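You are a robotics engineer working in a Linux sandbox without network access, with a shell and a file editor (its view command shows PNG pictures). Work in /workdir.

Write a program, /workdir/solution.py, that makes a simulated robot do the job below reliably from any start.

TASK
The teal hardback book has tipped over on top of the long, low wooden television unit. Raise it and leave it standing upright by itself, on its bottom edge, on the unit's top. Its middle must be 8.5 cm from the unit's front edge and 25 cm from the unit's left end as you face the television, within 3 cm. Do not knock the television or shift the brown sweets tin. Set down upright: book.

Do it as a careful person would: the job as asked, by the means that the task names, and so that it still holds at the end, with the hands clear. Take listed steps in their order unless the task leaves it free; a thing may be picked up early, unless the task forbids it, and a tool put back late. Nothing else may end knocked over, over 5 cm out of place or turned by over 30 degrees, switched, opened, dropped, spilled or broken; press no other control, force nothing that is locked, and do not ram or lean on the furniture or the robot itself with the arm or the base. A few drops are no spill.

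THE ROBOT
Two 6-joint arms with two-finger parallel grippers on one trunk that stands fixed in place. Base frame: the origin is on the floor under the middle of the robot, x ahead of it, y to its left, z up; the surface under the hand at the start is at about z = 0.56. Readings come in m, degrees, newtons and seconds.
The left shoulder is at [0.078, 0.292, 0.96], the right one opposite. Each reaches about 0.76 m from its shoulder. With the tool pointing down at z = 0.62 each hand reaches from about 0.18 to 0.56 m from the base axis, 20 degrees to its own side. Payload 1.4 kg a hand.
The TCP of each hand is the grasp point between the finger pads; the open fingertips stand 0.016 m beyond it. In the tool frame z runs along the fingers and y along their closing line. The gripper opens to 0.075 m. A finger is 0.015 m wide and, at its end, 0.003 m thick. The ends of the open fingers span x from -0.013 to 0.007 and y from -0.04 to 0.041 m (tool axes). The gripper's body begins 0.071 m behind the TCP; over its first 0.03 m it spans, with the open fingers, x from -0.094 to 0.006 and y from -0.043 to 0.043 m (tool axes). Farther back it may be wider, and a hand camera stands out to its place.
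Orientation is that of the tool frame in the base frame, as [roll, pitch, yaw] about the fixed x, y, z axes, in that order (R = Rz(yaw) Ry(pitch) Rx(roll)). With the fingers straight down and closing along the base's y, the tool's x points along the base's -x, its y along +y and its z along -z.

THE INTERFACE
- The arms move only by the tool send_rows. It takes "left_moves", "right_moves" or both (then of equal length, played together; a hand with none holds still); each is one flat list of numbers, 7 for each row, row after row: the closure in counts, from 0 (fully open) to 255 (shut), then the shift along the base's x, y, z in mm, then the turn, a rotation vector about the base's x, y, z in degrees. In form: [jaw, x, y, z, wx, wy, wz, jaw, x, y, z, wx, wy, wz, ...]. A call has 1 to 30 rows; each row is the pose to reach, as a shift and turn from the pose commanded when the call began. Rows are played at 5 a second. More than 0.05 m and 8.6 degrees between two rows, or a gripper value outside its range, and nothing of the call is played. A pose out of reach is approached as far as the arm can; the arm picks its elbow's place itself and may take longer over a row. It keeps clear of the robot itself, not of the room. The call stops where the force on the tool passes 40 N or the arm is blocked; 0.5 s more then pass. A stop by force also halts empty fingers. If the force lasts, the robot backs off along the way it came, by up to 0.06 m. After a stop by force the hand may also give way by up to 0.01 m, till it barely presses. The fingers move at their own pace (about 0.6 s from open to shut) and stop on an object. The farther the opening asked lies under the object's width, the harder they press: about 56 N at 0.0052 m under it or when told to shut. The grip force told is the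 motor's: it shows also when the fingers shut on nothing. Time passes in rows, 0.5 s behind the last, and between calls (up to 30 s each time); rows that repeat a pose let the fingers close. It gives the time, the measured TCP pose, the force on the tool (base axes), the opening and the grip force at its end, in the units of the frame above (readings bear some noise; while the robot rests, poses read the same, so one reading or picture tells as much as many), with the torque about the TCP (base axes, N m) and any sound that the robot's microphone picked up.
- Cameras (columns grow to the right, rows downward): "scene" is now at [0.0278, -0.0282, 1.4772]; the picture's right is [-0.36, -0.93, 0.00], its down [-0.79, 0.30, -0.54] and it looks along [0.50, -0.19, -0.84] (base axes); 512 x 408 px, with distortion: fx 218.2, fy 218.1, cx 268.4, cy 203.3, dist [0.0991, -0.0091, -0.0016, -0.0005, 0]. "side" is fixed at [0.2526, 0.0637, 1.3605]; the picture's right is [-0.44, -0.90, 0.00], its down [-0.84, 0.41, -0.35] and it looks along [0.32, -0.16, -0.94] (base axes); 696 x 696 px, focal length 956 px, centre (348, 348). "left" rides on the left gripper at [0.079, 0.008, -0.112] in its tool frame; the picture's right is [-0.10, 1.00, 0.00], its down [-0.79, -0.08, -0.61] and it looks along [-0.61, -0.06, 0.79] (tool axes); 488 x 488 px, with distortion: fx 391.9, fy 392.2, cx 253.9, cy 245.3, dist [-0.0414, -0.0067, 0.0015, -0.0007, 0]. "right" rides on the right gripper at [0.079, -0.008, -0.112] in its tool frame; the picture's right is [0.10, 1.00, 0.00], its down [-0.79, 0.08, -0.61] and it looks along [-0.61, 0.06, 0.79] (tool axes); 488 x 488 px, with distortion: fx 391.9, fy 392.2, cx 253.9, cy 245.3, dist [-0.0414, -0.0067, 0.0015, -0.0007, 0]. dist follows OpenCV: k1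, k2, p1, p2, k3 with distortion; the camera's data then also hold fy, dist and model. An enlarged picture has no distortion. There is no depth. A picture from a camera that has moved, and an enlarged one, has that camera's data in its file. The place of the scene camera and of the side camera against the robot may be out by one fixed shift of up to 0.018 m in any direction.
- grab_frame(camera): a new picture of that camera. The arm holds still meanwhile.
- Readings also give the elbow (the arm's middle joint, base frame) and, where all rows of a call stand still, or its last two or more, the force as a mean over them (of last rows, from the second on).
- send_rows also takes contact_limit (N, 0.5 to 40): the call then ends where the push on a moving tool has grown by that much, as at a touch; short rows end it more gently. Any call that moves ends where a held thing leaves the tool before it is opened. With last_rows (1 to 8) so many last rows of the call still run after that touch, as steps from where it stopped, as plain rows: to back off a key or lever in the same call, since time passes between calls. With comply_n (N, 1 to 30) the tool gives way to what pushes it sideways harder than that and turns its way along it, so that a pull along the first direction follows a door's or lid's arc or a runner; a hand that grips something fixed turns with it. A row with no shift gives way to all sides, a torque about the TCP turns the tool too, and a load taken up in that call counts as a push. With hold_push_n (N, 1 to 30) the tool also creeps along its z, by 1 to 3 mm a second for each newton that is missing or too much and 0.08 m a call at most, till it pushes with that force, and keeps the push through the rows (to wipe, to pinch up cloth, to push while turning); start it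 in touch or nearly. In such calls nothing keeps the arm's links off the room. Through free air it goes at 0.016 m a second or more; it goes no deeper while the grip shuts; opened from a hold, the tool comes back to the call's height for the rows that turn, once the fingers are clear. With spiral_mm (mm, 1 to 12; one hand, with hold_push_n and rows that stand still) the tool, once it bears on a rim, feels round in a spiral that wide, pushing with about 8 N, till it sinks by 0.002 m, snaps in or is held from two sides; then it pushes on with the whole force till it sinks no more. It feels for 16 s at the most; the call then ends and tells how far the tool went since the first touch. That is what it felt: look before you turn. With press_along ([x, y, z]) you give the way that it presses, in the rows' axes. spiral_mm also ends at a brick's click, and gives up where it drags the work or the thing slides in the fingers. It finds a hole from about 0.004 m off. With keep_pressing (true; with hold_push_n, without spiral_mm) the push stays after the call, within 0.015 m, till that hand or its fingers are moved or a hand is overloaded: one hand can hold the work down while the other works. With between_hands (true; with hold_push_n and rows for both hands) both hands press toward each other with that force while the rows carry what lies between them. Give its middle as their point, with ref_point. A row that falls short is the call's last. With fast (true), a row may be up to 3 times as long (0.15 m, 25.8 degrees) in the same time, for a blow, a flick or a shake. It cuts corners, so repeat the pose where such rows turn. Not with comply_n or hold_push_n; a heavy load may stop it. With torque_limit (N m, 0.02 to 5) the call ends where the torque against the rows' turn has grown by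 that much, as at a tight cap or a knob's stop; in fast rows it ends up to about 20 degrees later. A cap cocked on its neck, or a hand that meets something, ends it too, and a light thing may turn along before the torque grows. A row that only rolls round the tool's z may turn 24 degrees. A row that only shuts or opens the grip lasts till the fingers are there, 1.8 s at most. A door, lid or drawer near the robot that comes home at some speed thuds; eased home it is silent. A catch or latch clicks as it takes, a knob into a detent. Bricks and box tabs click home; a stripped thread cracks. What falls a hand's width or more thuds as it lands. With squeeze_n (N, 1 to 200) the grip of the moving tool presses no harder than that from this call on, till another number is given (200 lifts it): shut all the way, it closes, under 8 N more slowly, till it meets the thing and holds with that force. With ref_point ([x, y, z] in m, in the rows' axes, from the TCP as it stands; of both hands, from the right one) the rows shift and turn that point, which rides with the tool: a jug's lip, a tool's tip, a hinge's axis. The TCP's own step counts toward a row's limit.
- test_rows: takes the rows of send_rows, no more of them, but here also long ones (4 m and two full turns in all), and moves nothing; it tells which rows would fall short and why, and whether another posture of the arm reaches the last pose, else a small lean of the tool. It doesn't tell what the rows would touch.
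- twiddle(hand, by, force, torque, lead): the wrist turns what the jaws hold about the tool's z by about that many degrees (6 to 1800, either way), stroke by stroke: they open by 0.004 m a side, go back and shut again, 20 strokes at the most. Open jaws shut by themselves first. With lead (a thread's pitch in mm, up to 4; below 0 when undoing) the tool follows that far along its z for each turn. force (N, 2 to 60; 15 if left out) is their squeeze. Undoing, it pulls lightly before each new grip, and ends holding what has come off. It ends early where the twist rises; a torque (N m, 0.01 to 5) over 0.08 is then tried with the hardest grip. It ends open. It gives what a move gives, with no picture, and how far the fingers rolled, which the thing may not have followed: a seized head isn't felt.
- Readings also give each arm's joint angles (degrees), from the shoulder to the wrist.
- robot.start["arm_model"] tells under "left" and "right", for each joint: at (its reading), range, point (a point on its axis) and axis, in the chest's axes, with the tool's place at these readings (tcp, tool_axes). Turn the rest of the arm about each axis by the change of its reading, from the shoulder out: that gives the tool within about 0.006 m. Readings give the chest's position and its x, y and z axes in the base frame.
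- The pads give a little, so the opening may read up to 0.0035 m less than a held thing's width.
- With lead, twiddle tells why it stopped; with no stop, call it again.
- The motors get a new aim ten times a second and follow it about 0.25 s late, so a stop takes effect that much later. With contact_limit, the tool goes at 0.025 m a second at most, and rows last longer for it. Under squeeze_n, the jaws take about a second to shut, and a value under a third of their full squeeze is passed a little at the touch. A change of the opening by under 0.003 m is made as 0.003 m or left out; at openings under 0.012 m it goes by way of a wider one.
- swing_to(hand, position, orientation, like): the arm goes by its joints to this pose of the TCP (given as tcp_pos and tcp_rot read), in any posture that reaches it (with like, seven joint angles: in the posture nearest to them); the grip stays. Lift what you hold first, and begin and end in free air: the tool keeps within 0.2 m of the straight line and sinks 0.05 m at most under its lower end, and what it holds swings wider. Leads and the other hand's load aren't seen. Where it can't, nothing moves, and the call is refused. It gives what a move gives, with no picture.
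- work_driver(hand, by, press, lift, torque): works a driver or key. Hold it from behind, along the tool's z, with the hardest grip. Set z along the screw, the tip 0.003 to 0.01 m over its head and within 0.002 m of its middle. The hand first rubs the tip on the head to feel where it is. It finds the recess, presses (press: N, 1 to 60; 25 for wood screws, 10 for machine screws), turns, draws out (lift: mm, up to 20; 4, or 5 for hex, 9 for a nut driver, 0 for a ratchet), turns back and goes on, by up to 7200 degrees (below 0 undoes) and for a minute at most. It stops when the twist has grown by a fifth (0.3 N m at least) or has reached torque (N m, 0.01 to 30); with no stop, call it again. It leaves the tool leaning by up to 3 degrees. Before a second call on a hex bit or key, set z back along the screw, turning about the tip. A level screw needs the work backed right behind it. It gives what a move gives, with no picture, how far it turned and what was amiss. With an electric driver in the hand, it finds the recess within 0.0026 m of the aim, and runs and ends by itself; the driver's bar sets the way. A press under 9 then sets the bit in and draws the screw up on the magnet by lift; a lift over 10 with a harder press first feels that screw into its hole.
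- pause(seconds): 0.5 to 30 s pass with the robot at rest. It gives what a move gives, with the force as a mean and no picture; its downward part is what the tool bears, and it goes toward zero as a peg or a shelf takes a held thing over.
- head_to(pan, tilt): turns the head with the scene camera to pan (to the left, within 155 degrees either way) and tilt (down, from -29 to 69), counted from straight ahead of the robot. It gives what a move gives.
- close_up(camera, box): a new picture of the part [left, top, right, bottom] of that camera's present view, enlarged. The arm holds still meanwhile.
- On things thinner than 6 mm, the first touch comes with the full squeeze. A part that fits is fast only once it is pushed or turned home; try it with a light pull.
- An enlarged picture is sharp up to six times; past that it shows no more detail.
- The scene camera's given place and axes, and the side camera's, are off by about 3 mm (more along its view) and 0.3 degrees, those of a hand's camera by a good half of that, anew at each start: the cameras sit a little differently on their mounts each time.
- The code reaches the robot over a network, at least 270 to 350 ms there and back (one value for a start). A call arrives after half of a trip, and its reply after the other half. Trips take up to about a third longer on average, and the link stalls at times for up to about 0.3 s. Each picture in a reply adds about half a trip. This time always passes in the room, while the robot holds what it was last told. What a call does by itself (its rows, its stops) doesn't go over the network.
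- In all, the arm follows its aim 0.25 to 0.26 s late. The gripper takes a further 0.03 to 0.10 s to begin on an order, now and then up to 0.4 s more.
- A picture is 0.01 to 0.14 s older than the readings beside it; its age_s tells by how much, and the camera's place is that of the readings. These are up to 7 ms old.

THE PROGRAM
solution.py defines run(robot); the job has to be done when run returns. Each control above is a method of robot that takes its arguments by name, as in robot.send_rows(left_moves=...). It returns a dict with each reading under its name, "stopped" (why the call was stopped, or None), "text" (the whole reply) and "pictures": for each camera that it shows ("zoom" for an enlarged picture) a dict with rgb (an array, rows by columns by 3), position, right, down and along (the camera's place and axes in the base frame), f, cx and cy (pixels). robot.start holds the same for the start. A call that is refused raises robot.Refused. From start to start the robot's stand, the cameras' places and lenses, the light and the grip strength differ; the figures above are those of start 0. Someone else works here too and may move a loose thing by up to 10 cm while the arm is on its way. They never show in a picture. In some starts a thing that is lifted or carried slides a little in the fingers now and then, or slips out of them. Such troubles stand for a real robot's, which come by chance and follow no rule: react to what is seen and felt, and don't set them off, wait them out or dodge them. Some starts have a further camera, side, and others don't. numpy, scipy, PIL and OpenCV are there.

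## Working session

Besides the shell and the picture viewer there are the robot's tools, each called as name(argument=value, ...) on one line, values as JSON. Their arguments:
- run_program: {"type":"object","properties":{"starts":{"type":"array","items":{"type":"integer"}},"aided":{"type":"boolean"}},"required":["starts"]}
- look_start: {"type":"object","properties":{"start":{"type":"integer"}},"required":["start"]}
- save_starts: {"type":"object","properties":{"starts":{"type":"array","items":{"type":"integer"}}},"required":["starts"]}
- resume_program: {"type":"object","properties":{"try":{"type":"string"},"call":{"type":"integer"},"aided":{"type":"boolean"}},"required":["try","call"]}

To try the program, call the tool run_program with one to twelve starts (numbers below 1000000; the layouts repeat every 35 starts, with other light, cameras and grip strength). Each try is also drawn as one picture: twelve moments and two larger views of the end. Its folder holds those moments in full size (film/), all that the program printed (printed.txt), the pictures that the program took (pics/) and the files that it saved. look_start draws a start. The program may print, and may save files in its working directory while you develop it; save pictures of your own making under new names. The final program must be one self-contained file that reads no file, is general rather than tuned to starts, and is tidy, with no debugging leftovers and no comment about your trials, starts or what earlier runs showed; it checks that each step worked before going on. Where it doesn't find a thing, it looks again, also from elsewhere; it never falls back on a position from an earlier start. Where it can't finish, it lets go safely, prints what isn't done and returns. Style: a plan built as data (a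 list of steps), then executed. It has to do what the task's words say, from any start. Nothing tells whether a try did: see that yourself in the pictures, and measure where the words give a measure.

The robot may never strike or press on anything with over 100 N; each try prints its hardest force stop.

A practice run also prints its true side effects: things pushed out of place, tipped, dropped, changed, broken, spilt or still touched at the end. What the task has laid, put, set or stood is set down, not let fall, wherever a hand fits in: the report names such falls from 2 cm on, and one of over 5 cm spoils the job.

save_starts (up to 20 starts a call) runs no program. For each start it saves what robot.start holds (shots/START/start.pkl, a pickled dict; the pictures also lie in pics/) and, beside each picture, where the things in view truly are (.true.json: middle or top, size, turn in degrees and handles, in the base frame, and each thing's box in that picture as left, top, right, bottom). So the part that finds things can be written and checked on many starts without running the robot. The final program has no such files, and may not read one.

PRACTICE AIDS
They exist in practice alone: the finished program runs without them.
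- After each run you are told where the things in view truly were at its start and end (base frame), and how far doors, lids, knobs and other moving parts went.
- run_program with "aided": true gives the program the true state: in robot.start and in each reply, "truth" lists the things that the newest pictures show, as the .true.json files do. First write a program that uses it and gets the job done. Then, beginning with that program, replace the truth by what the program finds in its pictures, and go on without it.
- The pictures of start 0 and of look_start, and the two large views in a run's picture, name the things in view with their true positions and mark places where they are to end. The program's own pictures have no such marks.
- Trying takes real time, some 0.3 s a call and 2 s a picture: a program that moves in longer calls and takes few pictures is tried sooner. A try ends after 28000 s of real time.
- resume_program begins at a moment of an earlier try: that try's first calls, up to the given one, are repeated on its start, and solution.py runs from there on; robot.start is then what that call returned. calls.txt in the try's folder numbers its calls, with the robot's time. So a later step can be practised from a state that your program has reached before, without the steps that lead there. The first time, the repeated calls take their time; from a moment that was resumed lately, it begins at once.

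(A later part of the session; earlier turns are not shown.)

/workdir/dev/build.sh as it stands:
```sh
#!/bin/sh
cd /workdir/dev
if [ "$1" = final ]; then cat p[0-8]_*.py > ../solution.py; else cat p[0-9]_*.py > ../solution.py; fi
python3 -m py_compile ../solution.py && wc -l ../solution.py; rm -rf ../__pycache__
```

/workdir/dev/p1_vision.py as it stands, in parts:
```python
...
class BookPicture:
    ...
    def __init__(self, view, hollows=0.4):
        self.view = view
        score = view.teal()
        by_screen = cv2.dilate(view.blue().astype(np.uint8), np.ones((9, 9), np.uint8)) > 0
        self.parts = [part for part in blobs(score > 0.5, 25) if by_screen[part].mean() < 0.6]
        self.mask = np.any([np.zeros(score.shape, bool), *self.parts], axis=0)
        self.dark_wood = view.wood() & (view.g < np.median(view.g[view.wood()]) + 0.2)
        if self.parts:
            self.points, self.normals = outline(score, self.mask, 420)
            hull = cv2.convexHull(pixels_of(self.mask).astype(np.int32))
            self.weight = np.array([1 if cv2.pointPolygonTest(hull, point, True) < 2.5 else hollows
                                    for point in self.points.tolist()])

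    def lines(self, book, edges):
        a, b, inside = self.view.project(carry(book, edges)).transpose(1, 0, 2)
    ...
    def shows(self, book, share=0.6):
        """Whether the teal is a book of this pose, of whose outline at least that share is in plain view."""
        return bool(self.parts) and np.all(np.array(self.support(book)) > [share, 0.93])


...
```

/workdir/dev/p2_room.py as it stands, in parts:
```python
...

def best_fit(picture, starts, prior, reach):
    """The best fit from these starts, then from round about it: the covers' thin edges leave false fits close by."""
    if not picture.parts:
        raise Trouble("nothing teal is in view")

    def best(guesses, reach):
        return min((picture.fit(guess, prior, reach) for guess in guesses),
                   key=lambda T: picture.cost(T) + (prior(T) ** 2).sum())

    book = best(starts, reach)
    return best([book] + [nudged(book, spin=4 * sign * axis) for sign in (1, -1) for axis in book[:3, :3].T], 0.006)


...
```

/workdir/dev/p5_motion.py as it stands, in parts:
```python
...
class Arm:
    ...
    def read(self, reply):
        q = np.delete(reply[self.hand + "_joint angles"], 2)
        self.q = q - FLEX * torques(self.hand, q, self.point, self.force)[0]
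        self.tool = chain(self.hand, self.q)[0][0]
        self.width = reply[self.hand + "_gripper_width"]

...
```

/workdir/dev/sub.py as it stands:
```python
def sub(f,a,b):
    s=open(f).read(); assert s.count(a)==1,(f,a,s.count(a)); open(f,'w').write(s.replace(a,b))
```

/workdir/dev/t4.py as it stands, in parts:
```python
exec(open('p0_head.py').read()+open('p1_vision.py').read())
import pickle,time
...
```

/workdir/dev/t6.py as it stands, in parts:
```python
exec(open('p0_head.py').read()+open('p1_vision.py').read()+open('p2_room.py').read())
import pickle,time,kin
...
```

View /workdir/runs/035_start1007/film.png

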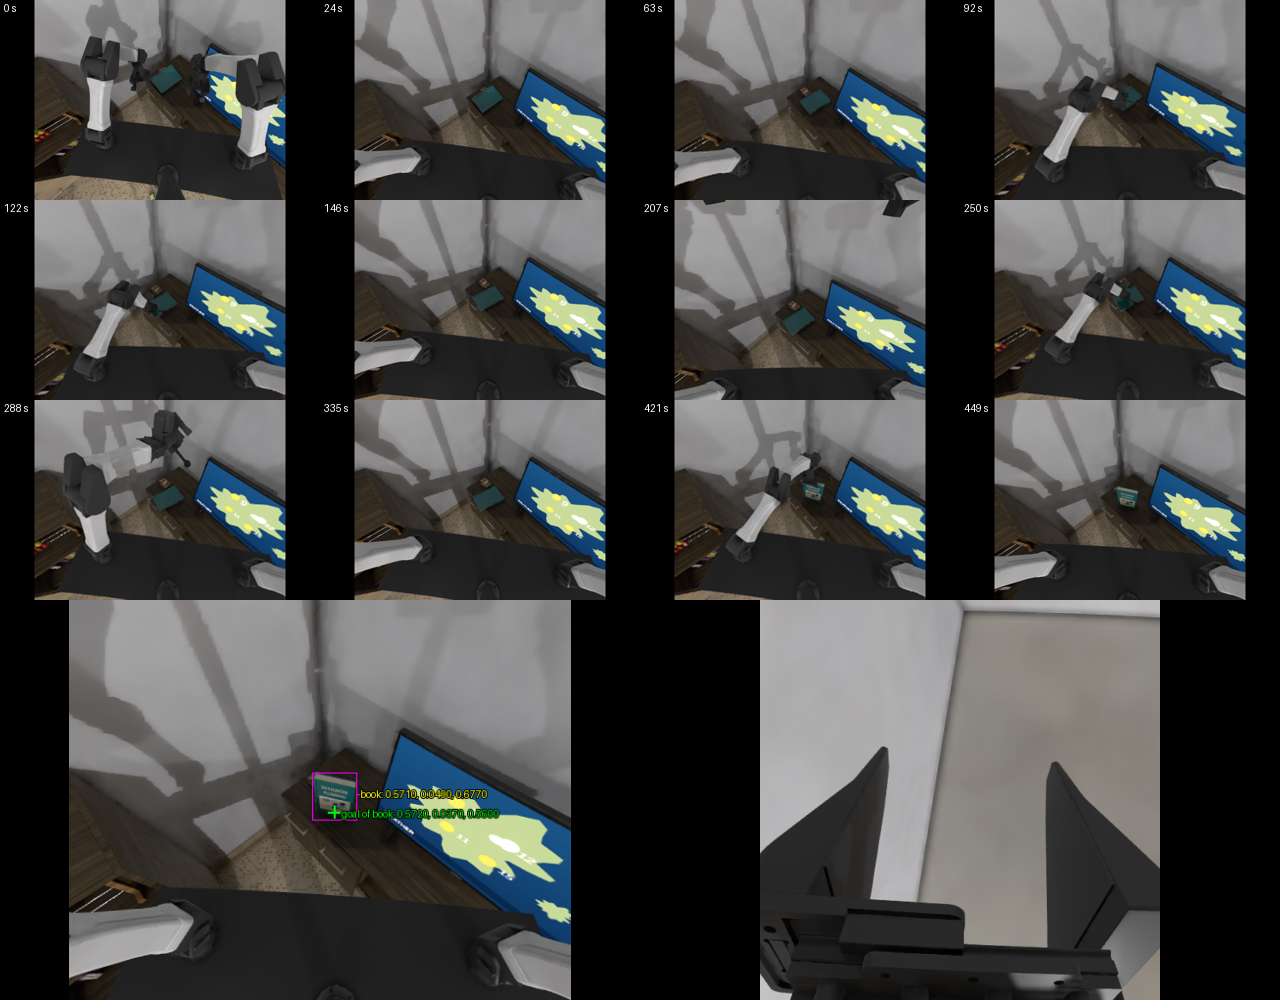

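```bash
cd /workdir/dev; python3 - <<'E'
from sub import sub
sub('p1_vision.py','''                                    for point in self.points.tolist()])
''','''                                    for point in self.points.tolist()])
        self.blank = not self.parts or len(self.points) < 20
''')
sub('p1_vision.py','return bool(self.parts) and np.all','return not self.blank and np.all')
sub('p2_room.py' if 'def best_fit' in open('p2_room.py').read() else 'p1_vision.py','    if not picture.parts:\n','    if picture.blank:\n')
E
grep -n "parts" p*.py | cut -c1-150; ./build.sh; sed -n 45,54p ../runs/035_start1007/calls.txt | tr '\n' ';'
```

```text
p1_vision.py:62:    """The mask's connected parts of at least so many pixels, the largest first."""
p1_vision.py:138:        self.parts = [part for part in blobs(score > 0.5, 25) if by_screen[part].mean() < 0.6]
p1_vision.py:139:        self.mask = np.any([np.zeros(score.shape, bool), *self.parts], axis=0)
p1_vision.py:141:        if self.parts:
p1_vision.py:146:        self.blank = not self.parts or len(self.points) < 20
p2_room.py:67:    parts = blobs(cv2.morphologyEx(wood.astype(np.uint8), cv2.MORPH_OPEN, np.ones((3, 3))), 1500)
p2_room.py:68:    if not parts:
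p2_room.py:70:    pixels, normals = outline(wood, np.any(parts, axis=0), 4000)
p2_room.py:116:    parts = blobs(view.blue(), 150)
p2_room.py:117:    if not parts:
p2_room.py:119:    pixels = pixels_of(np.any(parts, axis=0))
p5_motion.py:153:        parts = BookPicture(self.view).parts
p5_motion.py:154:        if parts and parts[0].sum() > 60:
p5_motion.py:155:            return self.view.at_height(pixels_of(parts[0]).mean(0), TOP_HEIGHT + 0.06)
1545 ../solution.py
45 142.0 s send_rows;46 143.4 s head_to;47 143.8 s grab_frame;48 145.4 s head_to;49 145.7 s grab_frame;50 146.2 s close_up;51 146.6 s close_up;52 161.6 s send_rows;53 166.4 s send_rows;54 166.7 s close_up;
```

resume_program(try="035_start1007", call=45, aided=true)

```text
start 1007: the program ran to its end; ended at 787 s after 235 calls; force stops 0; side effects: none; picture: runs/042_start1007/film.png
truly, at the start (base frame, m): book middle [0.641, 0.091, 0.6], turned 48.0 degrees; television middle [0.332, -0.42, 0.8], turned -132.0 degrees; sweets tin middle [0.73, 0.124, 0.577], turned 138.0 degrees; television cord middle [0.639, -0.301, 0.592]; television plug middle [0.782, -0.219, 0.78], turned -132.0 degrees
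truly, at the end (base frame, m): book middle [0.572, 0.04, 0.677], turned 168.0 degrees
truly, parts that move: toy cupboard left door turns from 0 (shut) to 100 (open) degrees: 0 at the start, 0 to 0 on the way, 0 at the end; toy cupboard right door turns from 0 (shut) to 100 (open) degrees: 0 at the start, 0 to 0 on the way, 0 at the end
Could not draw the book over the front edge: the left arm was stopped in row 14 (left hand): the arm was blocked (hand on something outside); the commanded pose is now the measured one.
Could not draw the book over the front edge: the left arm was stopped in row 13 (left hand): the arm was blocked (hand on something outside); the commanded pose is now the measured one.
Could not draw the book over the front edge: the left arm was stopped in row 13 (left hand): the arm was blocked (hand on something outside); the commanded pose is now the measured one.
Could not draw the book over the front edge: the left arm was stopped in row 14 (left hand): the arm was blocked (hand on something outside); the commanded pose is now the measured one.
Could not draw the book over the front edge: the left arm was stopped in row 13 (left hand): the arm was blocked (hand on something outside); the commanded pose is now the measured one.
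Could not draw the book over the front edge: the left arm was stopped in row 13 (left hand): the arm was blocked (hand on something outside); the commanded pose is now the measured one.
Could not draw the book over the front edge: the left arm was stopped in row 13 (left hand): the arm was blocked (hand on something outside); the commanded pose is now the measured one.
Could not draw the book over the front edge: the left arm was stopped in row 14 (left hand): the arm was blocked (hand on something outside); the commanded pose is now the measured one.
The book stands upright, 0.1 cm from its place.
```

```bash
cd /workdir/runs; d=$(ls -d 042*); grep -vE "check_unmoved|room" $d/trace.txt | sed -E 's/ TRUE.*//' | cut -c1-200 | head -60
```

```text
* fold the arms out of the view (call 0)
     #2 l q[ 24.  -14.7  64.5  -9.9  89.8  24.2] e[ 0.   0.3 -0.5  0.1 -0.2  0.2] mm[-0.1 -0.8  1.2] deg0.3 w74.9 F[0. 0. 0.] R[-1  2 -7]
     #4 r q[ 23.9 -14.5  65.1 -10.8  90.3  23.9] e[-0.1  0.5  0.1 -0.8  0.3 -0.1] mm[ 4.2  0.3 -0.3] deg0.5 w74.9 F[0. 0. 0.] R[0 0 0]
* find the book and the furniture (call 4)
   #10 measure c[225.5  75.6  17.4] up[  0.1  -0.6 -89.4] yaw-10 low0.0 sup[0.94, 1.0]
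* put the fingertips on the cover (call 10)
     #12 l q[ 31.   58.8  88.3  10.9 103.2  88.6] e[ 0.4 -1.1  1.7 -0.8  0.8  0.4] mm[-3.7  0.8  2.4] deg0.7 w74.9 F[0. 0. 0.] R[1 0 2]
   #14 sight shift[-6.3 -1.1  6.7] twist[ 0.3 -1.3  1.8] sup[0.84, 1.0]
     #15 l q[ 31.   58.9  88.3  11.2 103.2  88.7] e[ 0.4 -1.   1.7 -0.5  0.8  0.5] mm[-5.1  1.6  1.1] deg0.7 w0.0 F[0. 0. 0.] R[-3  2  2]
     #16 l q[23.7 75.3 68.1 13.8 98.7 80.3] e[ 0.3 -1.4  2.2 -1.3  0.5  0.3] mm[-2.1 -1.   4.2] deg0.7 w0.0 F[0. 0. 0.] R[-6  3  2]
     #18 l q[23.6 81.4 62.4 13.9 98.5 80.2] e[ 0.2 -0.9  0.4  0.5  0.3  0.2] mm[ 0.3 -1.6  5.6] deg0.2 w0.0 F[0. 0. 0.] R[-9  4  6]
   stroke left [  7.2   3.2 -30.1] z [-28.5  31.2 -90.6] shift [ -0.  -22.3   0. ]
* draw the book over the front edge (call 18)
     #19 l q[23.6 80.8 63.  13.  98.4 80.3] e[-0.  -0.6  0.6 -0.9 -0.1  0.1] mm[ 3.2 -1.7  4.7] deg1.0 w0.0 F[-0.   0.  -2.5] R[ 5 -2  2]
     #20 l q[23.6 80.2 63.2 12.3 98.2 80.3] e[-0.  -0.6  0.2 -0.7 -0.2  0. ] mm[ 3.9 -2.4  5.5] deg1.1 w0.0 F[-0.   0.  -6.8] R[0 0 8]
     #21 l q[23.6 79.  64.3 10.9 97.9 80.6] e[-0.  -1.2  1.  -1.4 -0.3  0.3] mm[ 4.9 -3.2  8.9] deg1.7 w0.0 F[ -0.    0.  -13.5] R[ 0  0 19]
   !! call 22 send_rows stopped in row 14 (left hand): the arm was blocked (hand on something outside); the commanded pose is now the measured one | time: 214.9 left_tcp_pos: [0.5605, 0.0634, 0.6116] 
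     #22 l q[23.  76.6 77.9 -4.5 97.1 81.7] e[0. 0. 0. 0. 0. 0.] mm[0. 0. 0.] deg0.0 w0.0 F[0. 0. 0.] R[-5  2  6]
PRINT Could not draw the book over the front edge: the left arm was stopped in row 14 (left hand): the arm was blocked (hand on something outside); the commanded pose is now the measured one.
     #23 l q[23.  76.7 77.5 -2.4 97.1 81.5] e[-0.   0.1 -0.4  2.1 -0.  -0.2] mm[-5.3  2.3 -3.2] deg1.8 w0.0 F[0. 0. 0.] R[-5  1  2]
     #24 l q[23.  69.  82.4  5.4 97.2 80.6] e[-0.   1.2 -0.2  4.   0.1 -0.9] mm[-19.4   8.7 -17.1] deg5.2 w0.0 F[0. 0. 0.] R[ 3 -1 -4]
     #26 l q[ 23.3 -13.   60.9  -9.3  89.3  24.5] e[-0.7  2.  -4.1  0.7 -0.7  0.5] mm[-1.9  2.  12. ] deg1.4 w0.0 F[0. 0. 0.] R[ 3 -1  5]
     #27 l q[ 23.2 -13.1  60.9  -9.3  89.1  24.5] e[-0.8  1.9 -4.1  0.7 -0.9  0.5] mm[-3.   2.4 12.4] deg1.6 w74.9 F[0. 0. 0.] R[ 1  0 -1]
* find the book and the furniture (call 27)
   #33 measure c[226.4  70.1  17.3] up[  0.1  -0.6 -89.4] yaw-10 low0.0 sup[0.93, 1.0]
* put the fingertips on the cover (call 33)
     #35 l q[ 31.2  56.4  92.    9.9 103.   88.6] e[ 0.1 -0.8  1.4 -0.6  0.4 -0.1] mm[-3.5  2.5  0.6] deg0.4 w74.9 F[0. 0. 0.] R[ 4 -2  0]
   #37 sight shift[-6.6 -1.   6.8] twist[ 0.4 -1.4  1.9] sup[0.83, 1.0]
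     #38 l q[ 31.3  56.5  92.2  10.2 103.2  89.1] e[ 0.2 -0.7  1.6 -0.3  0.6  0.4] mm[-5.9  3.6 -1.5] deg0.8 w0.0 F[0. 0. 0.] R[-1  1  1]
     #39 l q[23.5 74.4 70.7 12.5 98.3 79.9] e[ 0.3 -1.1  2.  -1.1  0.3  0.1] mm[-3.8 -0.3  1.9] deg0.3 w0.0 F[0. 0. 0.] R[-4  1  2]
     #41 l q[23.4 80.2 65.1 12.1 98.3 79.9] e[ 0.2 -0.8  0.2  0.3  0.3  0.1] mm[ 2.2 -1.9  6.5] deg0.4 w0.0 F[0. 0. 0.] R[-9  2  7]
   stroke left [  7.2   3.1 -30.1] z [-28.5  31.2 -90.6] shift [ -0.  -16.7   0. ]
* draw the book over the front edge (call 41)
     #42 l q[23.3 79.8 65.4 11.5 98.3 79.8] e[-0.1 -0.4  0.3 -0.6 -0.  -0.1] mm[ 3.2 -0.3  3.7] deg0.7 w0.0 F[-0.   0.  -2.5] R[1 0 4]
     #43 l q[23.2 79.2 65.6 11.  98.  79.8] e[-0.1 -0.6  0.2 -0.5 -0.3  0. ] mm[ 3.4 -1.4  5.1] deg0.9 w0.0 F[-0.   0.  -6.8] R[-2  0 10]
     #44 l q[23.3 78.2 66.1 10.2 97.7 79.9] e[ 0.1 -1.   0.4 -0.8 -0.3  0.1] mm[ 4.8 -4.1  8.8] deg1.4 w0.0 F[ -0.    0.  -13.5] R[ 2  0 18]
   !! call 45 send_rows stopped in row 13 (left hand): the arm was blocked (hand on something outside); the commanded pose is now the measured one | time: 277.9 left_tcp_pos: [0.5626, 0.063, 0.6117] l
     #45 l q[22.8 76.9 76.8 -3.5 96.8 81.4] e[0. 0. 0. 0. 0. 0.] mm[0. 0. 0.] deg0.0 w0.0 F[0. 0. 0.] R[-4  1  6]
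PRINT Could not draw the book over the front edge: the left arm was stopped in row 13 (left hand): the arm was blocked (hand on something outside); the commanded pose is now the measured one.
     #46 l q[22.9 77.  76.6 -1.4 96.9 81.2] e[ 0.1  0.1 -0.2  2.1  0.1 -0.2] mm[-7.   2.2 -4.2] deg2.0 w0.0 F[0. 0. 0.] R[-5  1  3]
     #47 l q[23.  69.5 81.   6.6 97.1 80.5] e[ 0.1  1.4 -0.7  4.3  0.2 -0.7] mm[-18.    7.3 -16.5] deg5.0 w0.0 F[0. 0. 0.] R[ 4 -2 -3]
     #49 l q[ 23.6 -13.7  61.8  -9.1  89.7  24.1] e[-0.4  1.3 -3.2  0.9 -0.3  0.1] mm[-3.   2.5  9.5] deg1.0 w0.0 F[0. 0. 0.] R[ 0  1 -4]
     #50 l q[ 23.6 -13.8  61.9  -9.5  89.5  24.1] e[-0.4  1.2 -3.1  0.5 -0.5  0.1] mm[-4.7  2.6 10.6] deg1.4 w74.9 F[0. 0. 0.] R[ 0 -1  0]
* find the book and the furniture (call 50)
   #56 measure c[227.2  67.3  17.6] up[ -0.   -0.8 -89.2] yaw-11 low0.0 sup[0.92, 1.0]
* put the fingertips on the cover (call 56)
     #58 l q[ 25.9  60.4  75.6  29.3  93.5 100.6] e[-0.2 -1.   0.2  0.9  0.7 -0.1] mm[1.2 3.1 7. ] deg0.7 w74.9 F[0. 0. 0.] R[-4  2  2]
   #60 sight shift[-5.3  0.4  7.3] twist[ 1.  -0.8  2. ] sup[0.81, 1.0]
     #61 l q[ 26.   60.5  75.6  29.5  93.5 100.6] e[-0.1 -0.9  0.2  1.1  0.7 -0.1] mm[-0.3  2.9  5.9] deg0.8 w0.0 F[0. 0. 0.] R[0 1 2]
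     #62 l q[20.3 78.  59.6 27.5 90.2 93.6] e[ 0.1 -1.5  1.5 -0.3  0.5  0.2] mm[0.5 0.4 7.3] deg0.6 w0.0 F[0. 0. 0.] R[-7  1  4]
     #64 l q[20.2 84.5 54.4 26.3 89.6 93.2] e[-0.  -0.7  0.6 -0.1 -0.1 -0.2] mm[ 0.8 -0.5  4.3] deg0.3 w0.0 F[0. 0. 0.] R[-7  2  6]
   stroke left [  4.1   1.8 -31.5] z [-11.9  23.  -96.6] shift [ -0.  -13.9   0. ]
* draw the book over the front edge (call 64)
     #65 l q[20.2 84.2 54.  26.9 89.7 93.1] e[-0.  -0.3 -0.4  0.6  0.1 -0.1] mm[ 1.9 -0.4  3.7] deg0.2 w0.0 F[-0.   0.  -2.7] R[-2  0  4]
     #66 l q[20.2 83.6 54.  26.6 89.9 93. ] e[-0.  -0.6  0.  -0.3  0.2 -0.1] mm[ 4.5 -1.   5.7] deg0.9 w0.0 F[-0.   0.  -7.3] R[2 1 8]
     #67 l q[20.1 82.6 54.2 26.1 89.7 92.8] e[-0.1 -1.1  0.2 -0.5 -0.2 -0.2] mm[ 6.4 -1.9  9.7] deg1.4 w0.0 F[ -0.    0.  -14.6] R[-3  0 19]
   !! call 68 send_rows stopped in row 13 (left hand): the arm was blocked (hand on something outside); the commanded pose is now the measured one | time: 340.4 left_tcp_pos: [0.5676, 0.0667, 0.6125] 
     #68 l q[19.9 80.3 65.7 12.5 88.8 93. ] e[0. 0. 0. 0. 0. 0.] mm[0. 0. 0.] deg0.0 w0.0 F[0. 0. 0.] R[-5  2  6]
PRINT Could not draw the book over the front edge: the left arm was stopped in row 13 (left hand): the arm was blocked (hand on something outside); the commanded pose is now the measured one.
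     #69 l q[19.9 80.6 65.3 14.8 89.2 92.8] e[-0.   0.3 -0.4  2.3  0.4 -0.2] mm[-7.2  3.8 -4.7] deg2.2 w0.0 F[0. 0. 0.] R[-6  2  4]
```

```bash
cd /workdir/dev && wc -l p*.py && cat build.sh && cat p0_head.py p4_plan.py
```

```text
   79 p0_head.py
  229 p1_vision.py
  140 p2_room.py
  255 p3_arm.py
  236 p4_plan.py
  158 p5_motion.py
  373 p6_job.py
   75 p9_debug.py
 1545 total
#!/bin/sh
cd /workdir/dev
if [ "$1" = final ]; then cat p[0-8]_*.py > ../solution.py; else cat p[0-9]_*.py > ../solution.py; fi
python3 -m py_compile ../solution.py && wc -l ../solution.py; rm -rf ../__pycache__
"""Stand the fallen teal book upright at its place on the television unit.

Frames: a pose is a 4 x 4 matrix in the base frame.  The book's own axes are x from spine to
fore-edge, y from bottom to top and z out of the front cover.  The unit's frame has its origin
at the front left corner of the top, x along the front edge and y towards the wall.
"""
import itertools
from contextlib import suppress
from dataclasses import dataclass
from functools import cache

import cv2
import numpy as np
from scipy.optimize import minimize
from scipy.spatial.transform import Rotation

RIM = 0.01                                # from the seam over the doors to where the flat top begins
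PLACE = np.array([0.25, 0.085 + RIM])     # the book's middle, from the left end and the seam
TOLERANCE = 0.03
TOP_HEIGHT = 0.56                         # rough height of the unit's top
HALF = np.array([0.08, 0.1175, 0.016])    # half the book's width, height and thickness
BOARD, SQUARE, ROUND = 0.0025, 0.003, 0.004   # cover thickness, its lap over the pages, the spine's bulge
TIN = np.array([0.1, 0.075, 0.035])       # the tin's size
SCREEN_FOOT = 0.07                        # how high above the top the television's picture begins
CORNERS = HALF * np.array(list(itertools.product((-1, 1), repeat=3)))
X, Y, Z = np.eye(3)


class Trouble(Exception):
    """A step did not work."""


# ---------------------------------------------------------------- geometry

def unit(v):
    return np.asarray(v, float) / np.linalg.norm(v)


def turn(vector):
    """Rotation matrix of a rotation vector in degrees."""
    return Rotation.from_rotvec(vector, degrees=True).as_matrix()


def turn_of(matrix):
    return Rotation.from_matrix(matrix[:3, :3]).as_rotvec(degrees=True)


def angle(a, b):
    return np.degrees(np.arccos(np.clip(unit(a) @ unit(b), -1, 1)))


def pose(rotation=np.eye(3), position=(0, 0, 0)):
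    result = np.eye(4)
    result[:3, :3], result[:3, 3] = rotation, position
    return result


def inverse(T):
    return pose(T[:3, :3].T, -T[:3, :3].T @ T[:3, 3])


def carry(T, points):
    return np.asarray(points) @ T[:3, :3].T + T[:3, 3]


def nudged(T, shift=(0, 0, 0), spin=(0, 0, 0)):
    """The pose shifted, and turned about its own origin, in the base's axes."""
    return pose(turn(spin) @ T[:3, :3], T[:3, 3] + shift)


def gap(A, B):
    """The shift and the turn that take pose A to pose B."""
    return B[:3, 3] - A[:3, 3], turn_of(B[:3, :3] @ A[:3, :3].T)


def apart(A, B):
    return tuple(np.linalg.norm(part) for part in gap(A, B))


# ---------------------------------------------------------------- choosing the grasp

RUN_IN, HOVER = 0.055, 0.025     # the fingers' way in; the book's height before it is set down
WORST = 120                      # the cost from which a grasp isn't tried


@dataclass
class Grasp:
    hand: str
    held: np.ndarray       # the tool in the book's axes while it holds the book
    entry: np.ndarray      # the same with open jaws round the book, which may be askew to them
    yaw: float             # how the book is to stand at its place
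    lean: float            # how far it leans as it is set down, to spare the arm's reach
    cost: float


def tight(margin, wanted):
    """A cost for too little of a margin: nothing from the wanted value on, and out of the question at none."""
    return np.where(margin > 0, 20 * np.maximum(1 - margin / wanted, 0) ** 2, np.inf)


def hold_cost(held):
    """Grows as the level book pries the jaws, as the hanging book tends to swivel, and as the hand's body nears it."""
    pads = bearing(held)
    levers = pads @ unit(pads.mean(0))
    prying = WEIGHT * (levers.min() / np.ptp(levers) + 0.5)
    body = distance(box(np.eye(4), -HALF, HALF), carry(held, HAND_BALLS[:, :3])) - HAND_BALLS[:, 3]
    return (tight(32 - prying, 16) + tight(MOST_FRICTION - swivelling(held, Y), 12) + tight(body.min(), 0.012)
            + (held[0, 3] / 0.025) ** 2)


@cache
def holds():
    """Ways to hold the book by its top edge: along it, at a slant in its plane, either way round, more or less deep."""
    found = []
    for x, slant, way, depth in itertools.product(np.arange(-0.06, 0.061, 0.012), range(-60, 61, 6), (1, -1),
                                                  (0.0265, 0.0325, 0.0385)):
        z = turn(slant * Z) @ -Y
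        found.append(pose(np.c_[np.cross(way * Z, z), way * Z, z], [x, HALF[1] - depth - TIP[2] * z[1], 0]))
    return np.array([held for held in found if np.isfinite(hold_cost(held))])


def backed_out(entries, length=RUN_IN):
    """The open hand outside the book's top edge, on a slope halfway between the covers' and the pads'."""
    outside = entries.copy()
    outside[..., 1, 3] += length
    outside[..., 2, 3] -= length / 2 * entries[..., 1, 1] / entries[..., 2, 1]
    return outside


def leaning(book, lean):
    """The upright book tipped on its bottom edge; towards its front cover for a positive angle."""
    edge = pose(position=[0, -HALF[1], np.sign(lean) * HALF[2]])
    return book @ edge @ pose(turn(lean * X)) @ inverse(edge)


def placed(room, yaw, lean):
    """The upright book, a little to the near side of its place where the arm is short of reach."""
    return room.standing(yaw) @ pose(position=np.clip(lean / 2000, -0.01, 0.01) * Z)


def on_its_foot(book, lean, height):
    """Where a leaning book comes to stand when it is tipped upright on its bottom edge."""
    edge = np.array([0, -HALF[1], np.sign(lean) * HALF[2]])
    width = unit(book[:3, 0] * [1, 1, 0])
    upright = np.c_[width, Z, np.cross(width, Z)]
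    return pose(upright, [*carry(book, edge)[:2], height] - upright @ edge)


def cage(held, skew):
    """The opening that leaves a little play round a book that is askew to the fingers."""
    skew, depth = np.radians(np.abs(skew)), HALF[1] - carry(held, TIP)[1]
    return 2 * HALF[2] / np.cos(skew) + (depth + 0.01) * np.tan(skew) + 0.005


def letting_go(book, lean, held):
    """The tool at the upright book, still slanted as it was when the book leant."""
    tools = book @ held
    tools[..., :3, :3] = (leaning(book, lean) @ held)[..., :3, :3]
    return tools


def facing(book, eye):
    """How squarely the eye sees a cover: 0 when it sees the book edge on."""
    return abs(unit(eye - book[:3, 3]) @ book[:3, 2])


def placing_costs(hand, room, eye, ways):
    """For each way to hold the book: the least cost of standing it at its place, and the yaw and lean for that."""
    best = np.tile([np.inf, 0, 0], (len(ways), 1))
    for yaw, lean in itertools.product(range(0, 360, 10), range(0, 25, 4)):
        book = room.standing(yaw)
        lean *= np.sign((shoulder(hand) - book[:3, 3]) @ book[:3, 2])
        book = placed(room, yaw, lean)
        hovering, last = nudged(leaning(book, lean), HOVER * Z), letting_go(book, lean, ways)
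        skin = carry(book, BOOK_SKIN)
        q, margin = joints_for(hand, hovering @ ways)
        for tools in (last, last @ pose(position=-RUN_IN * Z)):
            margin = np.minimum(margin, joints_for(hand, tools)[1])
        cost = (tight(margin - 2, 13) + abs(lean) / 4 + (lean / 7) ** 2
                + tight(room.local(skin)[:, 1].min() + 0.01, 0.035)
                + tight(clearance(room.tins() + room.shunned(), skin).min(), 0.035)
                + tight(facing(book, eye), 0.45) + tight(facing(hovering, eye) - 0.1, 0.15))
        _, middles, radii = chain(hand, q)
        cost += (tight(clearance(room.shunned(), middles) - radii - 0.015, 0.04).max(1)
                 + 25 * share_hidden(eye, carry(hovering, BOOK_SKIN[::5]), middles, radii) ** 2)
        better = cost < best[:, 0]
        best[better, 0], best[better, 1:] = cost[better], (yaw, lean)
    return best.T


@cache
def ways_in():
    """The open hand askew round the book: which hold each pose leads to, the pose, and the cost of both.

    The hand is turned about the cover's edge that a pad then meets, as that edge keeps its place on the pad.
    """
    angles = range(-30, 31, 5)
    skews = [[pitch, 0, roll] for pitch in angles for roll in angles if np.hypot(pitch, roll) < 33]
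    way, skew = np.repeat(np.arange(len(holds())), len(skews)), np.tile(skews, (len(holds()), 1))
    square, entries = holds()[way], holds()[way]
    entries[:, :3, :3] = square[:, :3, :3] @ turn(skew)
    edge = square[:, :3, 2] * ((HALF[1] - square[:, 1, 3]) / square[:, 1, 2])[:, None]
    edge[:, 2] = HALF[2] * np.sign(entries[:, 2, 2])
    entries[:, :3, 3] += edge - np.einsum("nij,nkj,nk->ni", entries[:, :3, :3], square[:, :3, :3], edge)
    return way, entries, np.array([hold_cost(held) for held in holds()])[way] + (np.linalg.norm(skew, axis=1) / 7) ** 2


def jaw_room(entries, book, room):
    """The best shift of each entry along its closing line, and the room that the open fingers then have."""
    solids, cover, fingers = room.solids(), box(np.eye(4), -HALF, HALF), carry_all(entries, FINGERS)

    def spare(shift):
        moved = fingers + shift[:, None, None] * entries[:, None, :3, 1]
        return np.minimum(distance(cover, moved), clearance(solids, carry(book, moved))).min(1)

    shift = np.zeros(len(entries))
    for step in 0.01 / 2 ** np.arange(5):
        shift += step * np.sign(spare(shift + 0.0005) - spare(shift - 0.0005))
    return shift, spare(shift)


def entry_costs(hand, entries, book, room):
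    """Centre each entry in the room that its fingers have, and tell the cost of how tight that is."""
    shift, spare = jaw_room(entries, book, room)
    entries[:, :3, 3] += shift[:, None] * entries[:, :3, 1]
    q, margin = joints_for(hand, book @ entries)
    _, middles, radii = chain(hand, q)
    return (1.5 * tight(spare - 0.002, 0.011) + tight(margin, 2)
            + tight(arm_clearance(hand, q, room.shunned()).min(1) - 0.01, 0.04)
            + tight((clearance(room.solids(), middles) - radii).min(1) + 0.004, 0.024))


def best_grasp(book, room, placings, least=WORST):
    """The best grasp with which an arm both gets at the book and can stand it at its place, or None."""
    way, entries, holding = ways_in()
    best = None
    for hand, (placing, yaws, leans) in placings.items():
        margin = np.minimum(joints_for(hand, book @ entries)[1], joints_for(hand, book @ backed_out(entries))[1])
        cost = holding + placing[way] + tight(margin - 1, 12)
        for batch in np.array_split(np.argsort(cost), len(cost) // 500 + 1):
            if cost[batch[0]] >= least:
                break
            centred = entries[batch]
            total = cost[batch] + entry_costs(hand, centred, book, room)
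            if total.min() < least:
                i, least = way[batch[total.argmin()]], total.min()
                best = Grasp(hand, holds()[i], centred[total.argmin()], yaws[i], leans[i], least)
    return best


# ---------------------------------------------------------------- sliding the book to where it can be grasped

OVERHANG, PROPPED_OVERHANG = 0.066, 0.025     # how far a flat book is to pass the seam, and one that lies on the tin
BRINK = 0.035                                 # how far inside the seam the fingertips stop
PRESS, DRAG = 22.0, 9.5                       # the fingertips' push on the cover and along it, in N


def slide_for(book, room, placings, least):
    """The shift that brings the book's top edge over the unit's front, if its grasp then costs under `least`."""
    local, flat = inverse(room.frame) @ book, abs(book[2, 2]) > 0.995
    overhang = OVERHANG + 0.06 * abs(local[0, 1]) if flat else PROPPED_OVERHANG
    out = max(-overhang - carry(local, CORNERS)[:, 1].min(), 0.04 - local[1, 3])
    skin, things = carry(book, BOOK_SKIN), room.shunned() + (room.tins() if flat else [])
    best = None
    for along in (0, 0.045, 0.09, -0.045) if flat else (0,):
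        shift = room.frame[:3, :3] @ [along, out, 0]
        passing = [clearance(things, skin + share * shift).min() for share in np.linspace(0, 1, 9)]
        if np.linalg.norm(shift) > 0.012 and min(passing) > min(passing[0] - 0.002, 0.015):
            grasp = best_grasp(nudged(book, shift), room, placings, least - 100 * abs(along))
            if grasp:
                best, least = shift, grasp.cost + 100 * abs(along)
    return best


def run_left(book, room, tip, way):
    """How far fingertips may go this way and stay over the top, and on the cover even if the book doesn't follow."""
    runs = np.arange(0, 0.3, 0.002)
    spots = tip + np.outer(runs, way)
    on_cover = (np.abs(carry(inverse(book), spots)) < HALF - 0.01)[:, :2].all(1)
    return runs[np.argmin(on_cover & (room.local(spots)[:, 1] > BRINK))]


def best_stroke(book, room, shift):
    """The hand and its pose (book's axes) with which shut fingertips on the cover draw the book along, or None."""
    spots = carry(book, list(itertools.product((-0.05, -0.025, 0, 0.025, 0.05), np.arange(-0.08, 0.081, 0.02),
                                               [np.sign(book[2, 2]) * HALF[2]])))
    shares = np.clip((room.local(spots)[:, 1] - BRINK - 0.02) / max(-shift @ room.frame[:3, 1], 1e-3), 0, 1)
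    askew, uphill = (spots - book[:3, 3]) @ np.cross(Z, unit(shift)), spots[:, 2] - spots[:, 2].min()
    stances = list(itertools.product(range(0, 360, 15), (135, 145, 155, 165, 175), range(-120, 121, 30)))
    rotations = Rotation.from_euler("ZYZ", stances, degrees=True).as_matrix()
    spot, stance = np.repeat(np.arange(len(spots)), len(stances)), np.tile(np.arange(len(stances)), len(spots))
    tools = np.tile(np.eye(4), (len(spot), 1, 1))
    tools[:, :3, :3], tools[:, :3, 3] = rotations[stance], spots[spot] - rotations[stance] @ TIP
    ends = tools.copy()
    ends[:, :3, 3] += shares[spot, None] * shift
    leading = tools[:, :3, :3] @ (TOOL + TIP) @ unit(shift)      # fingertips that go ahead of the wrist tend to jam
    below = room.solids() + [box(book, -HALF, HALF)]
    best, least = None, 100
    for hand in ("left", "right"):
        q, margin = joints_for(hand, tools)
        cost = (tight(np.minimum(margin, joints_for(hand, ends)[1]) - 4, 20) + tight(shares[spot] - 0.15, 0.85)
                + (askew[spot] / 0.02) ** 2 + 1500 * uphill[spot] + 40 * (1 + tools[:, 2, 2])
                + tight(0.05 - leading, 0.07))
        for batch in np.array_split(np.argsort(cost), 40):
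            if cost[batch[0]] >= least:
                break
            _, middles, radii = chain(hand, q[batch])
            total = (cost[batch] + tight((clearance(room.shunned(), middles) - radii).min(1) - 0.015, 0.05)
                     + tight((clearance(below, middles) - radii).min(1) - 0.005, 0.02))
            if total.min() < least:
                i, least = batch[total.argmin()], total.min()
                best = hand, inverse(book) @ tools[i]
    return best
```

```bash
cd /workdir/dev && cat p5_motion.py
```

```text
# ---------------------------------------------------------------- moving and looking

FOLDED = np.array([24, -20, 120, 65, 90, 24.])               # joint angles with the hand drawn in
RAISED = np.array([24, -15, 65, -10, 90, 24.])               # and with it out of the head's view
ASIDE = -30                                                  # the heading from which an arm reaches out sideways
FREE, LADEN, GENTLE = 0.022, 0.012, 0.006                    # metres a row
LIGHT, FIRM = 16, 200                                        # limits of the jaws' squeeze, in N
MOST_LEAD = 0.215                                            # how far the command may lead the tool, in m
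NEAR, WIDE = 0.2, 0.42                                       # half the width of an enlargement, in focal lengths


def lifted_out(hand, q):
    """A path that lifts a hanging hand straight up, tips it outward at the top of its reach, and swings it ahead."""
    tool = chain(hand, q)[0][0]
    across = np.cross(outward(hand, tool), Z)
    tools = [nudged(tool, (z - tool[2, 3]) * Z, np.interp(z - shoulder(hand)[2], [0.04, 0.2], [0, 35]) * across)
             for z in np.linspace(tool[2, 3], shoulder(hand)[2] + 0.2, KNOTS)]
    path = np.clip(joints_for(hand, np.array(tools))[0], LOW, HIGH)
    return np.vstack([path, [RAISED[0], *path[-1, 1:]]])


class Arm:
    """One arm. Its joints are soft, so the pose that it is told is kept apart from the pose that it reads."""

    def __init__(self, robot, hand):
        self.robot, self.hand = robot, hand
        self.force, self.point = np.zeros(3), TIP      # the force that it is to exert, and with which point of the tool
        self.read(robot.start)
        self.told = self.goal = self.q
        self.trim, self.opening, self.squeeze = np.zeros(6), OPENING, FIRM
        self.trail = []                                # the moves that retrace() undoes

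    def read(self, reply):
        q = np.delete(reply[self.hand + "_joint angles"], 2)
        self.q = q - FLEX * torques(self.hand, q, self.point, self.force)[0]
        self.tool = chain(self.hand, self.q)[0][0]
        self.width = reply[self.hand + "_gripper_width"]

    def play(self, rows):
        """Send rows of six joint angles and an opening."""
        for part in np.split(rows, range(30, len(rows), 30)):
            start, *tools = chain(self.hand, np.vstack([self.told, part[:, :6]]))[0]
            shifts, spins = np.array([gap(start, tool) for tool in tools]).transpose(1, 0, 2)
            moves = np.c_[np.clip(255 * (1 - part[:, 6] / OPENING), 0, 255), 1000 * shifts, spins]
            reply = self.robot.send_rows(**{self.hand + "_moves": moves.ravel().tolist()}, squeeze_n=self.squeeze)
            if reply["stopped"]:
                self.force, self.trim = np.zeros(3), np.zeros(6)
                self.read(reply)
                self.told = self.goal = self.q
                raise Trouble(f"the {self.hand} arm was {reply['stopped']}")
            self.read(reply)
            self.told, self.opening = part[-1, :6], part[-1, 6]

    def glide(self, table, pace):
        """Pass through such rows at an even pace, easing in and out."""
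        table = np.vstack([[*self.told, self.opening], table])
        self.trail.append((table, pace, self.squeeze))
        tools = chain(self.hand, table[:, :6])[0]
        strides = np.max([*np.transpose([apart(a, b) for a, b in zip(tools, tools[1:])]) / [[1], [220]],
                          np.abs(np.diff(table[:, :6], axis=0)).max(1) / 220], axis=0) / pace
        along = np.r_[0, np.cumsum(strides + 1e-3)]
        count = int(along[-1]) + 3
        speeds = np.minimum(np.minimum(np.arange(count), np.arange(count)[::-1]) + 1, 3)
        progress = along[-1] * np.cumsum(speeds) / speeds.sum()
        self.play(np.transpose([np.interp(progress, along, column) for column in table.T]))

    def follow(self, path, pace, force=None, openings=None):
        """Go through rows of joint angles, allowing for give and friction; the force changes evenly on the way."""
        path = np.atleast_2d(path)
        forces = np.linspace(self.force, self.force if force is None else force, len(path) + 1)[1:]
        sag = (GIVE + FLEX) * torques(self.hand, path, self.point, forces)
        lead = FRICTION * np.clip(np.diff(np.vstack([self.q, path]), axis=0) / 0.1, -1, 1)
        openings = np.broadcast_to(self.opening if openings is None else openings, len(path))
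        self.goal, self.force = path[-1], forces[-1]
        self.glide(np.c_[np.clip(path + sag + lead + self.trim, LOW, HIGH), openings], pace)

    def retrace(self):
        """Go back along the trail, for as long as the jaws have the book between them."""
        for table, pace, squeeze in self.trail[::-1]:
            if self.width > HALF[2]:
                self.squeeze = squeeze
                self.glide(table[::-1], pace)

    def within_means(self, force):
        """The force, lessened if the command would have to lead the tool so far that the arm counts as blocked."""
        sag = GIVE * torques(self.hand, self.q, self.point, force)[0]
        return force * min(1, MOST_LEAD / apart(*chain(self.hand, [self.q, self.q + sag])[0])[0])

    def settle(self, times=3):
        """Tell the joints to go on by what they fall short."""
        for _ in range(times):
            shift, spin = apart(chain(self.hand, self.goal)[0][0], self.tool)
            if shift < 0.0025 and spin < 0.8:
                return
            self.learn()
            self.follow(self.goal, GENTLE)

    def learn(self):
        self.trim = np.clip(self.trim + 0.8 * (self.goal - self.q), -4, 4)

    def travel(self, path, pace=FREE):
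        """A long move from free air, after which the last posture's trim no longer holds."""
        self.trim = np.zeros(6)
        if not self.force.any() and np.abs(self.told - self.q).max() > 3:
            self.told = self.q      # a stop has shifted the robot's own record of the command
        self.follow(path, pace)

    def reach(self, tools):
        """The joint angles for tool poses that have to be within reach."""
        q, margin = joints_for(self.hand, np.array(tools))
        if np.min(margin) < -3:
            raise Trouble(f"the {self.hand} arm doesn't reach that far")
        return np.clip(q, LOW, HIGH)

    def line(self, tool, pace=GENTLE, force=None):
        """Move the tool straight to a pose."""
        shift, spin = gap(self.tool, tool)
        self.follow(self.reach([nudged(self.tool, k * shift, k * spin) for k in np.linspace(0, 1, 9)[1:]]), pace, force)

    def grip(self, opening, squeeze=FIRM):
        self.squeeze = squeeze
        self.play(np.tile([*self.told, opening], (6, 1)))

    def is_parked(self):
        return np.abs(self.q - RAISED).max() < 8


class Head:
    """The head's camera, whose given place is put right by what a hand's camera sees."""

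    def __init__(self, robot):
        self.robot, self.shift = robot, np.zeros(3)
        self.gains = self.view = None

    def turn_to(self, pan, tilt):
        self.robot.head_to(pan=float(np.clip(pan, -150, 150)), tilt=float(np.clip(tilt, 0, 68)))
        picture = self.robot.grab_frame(camera="scene")["pictures"]["scene"]
        self.gains = grey_gains(picture["rgb"])
        self.view = View(picture, self.gains, self.shift)

    def aim_at(self, point):
        x, y, z = point - self.view.position
        self.turn_to(np.degrees(np.arctan2(y, x)), np.degrees(np.arctan2(-z, np.hypot(x, y))))

    def enlarge(self, point, size):
        half = size * self.view.f * np.array([1, 0.8])
        middle = np.clip(self.view.project(point), half, self.view.rgb.shape[1::-1] - half)
        reply = self.robot.close_up(camera="scene", box=[int(edge) for edge in (*(middle - half), *(middle + half))])
        return View(reply["pictures"]["zoom"], self.gains, self.shift)

    def teal_spot(self):
        """Where the largest teal patch in view lies at about the top's height, or None."""
        parts = BookPicture(self.view).parts
        if parts and parts[0].sum() > 60:
            return self.view.at_height(pixels_of(parts[0]).mean(0), TOP_HEIGHT + 0.06)
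        return None
```

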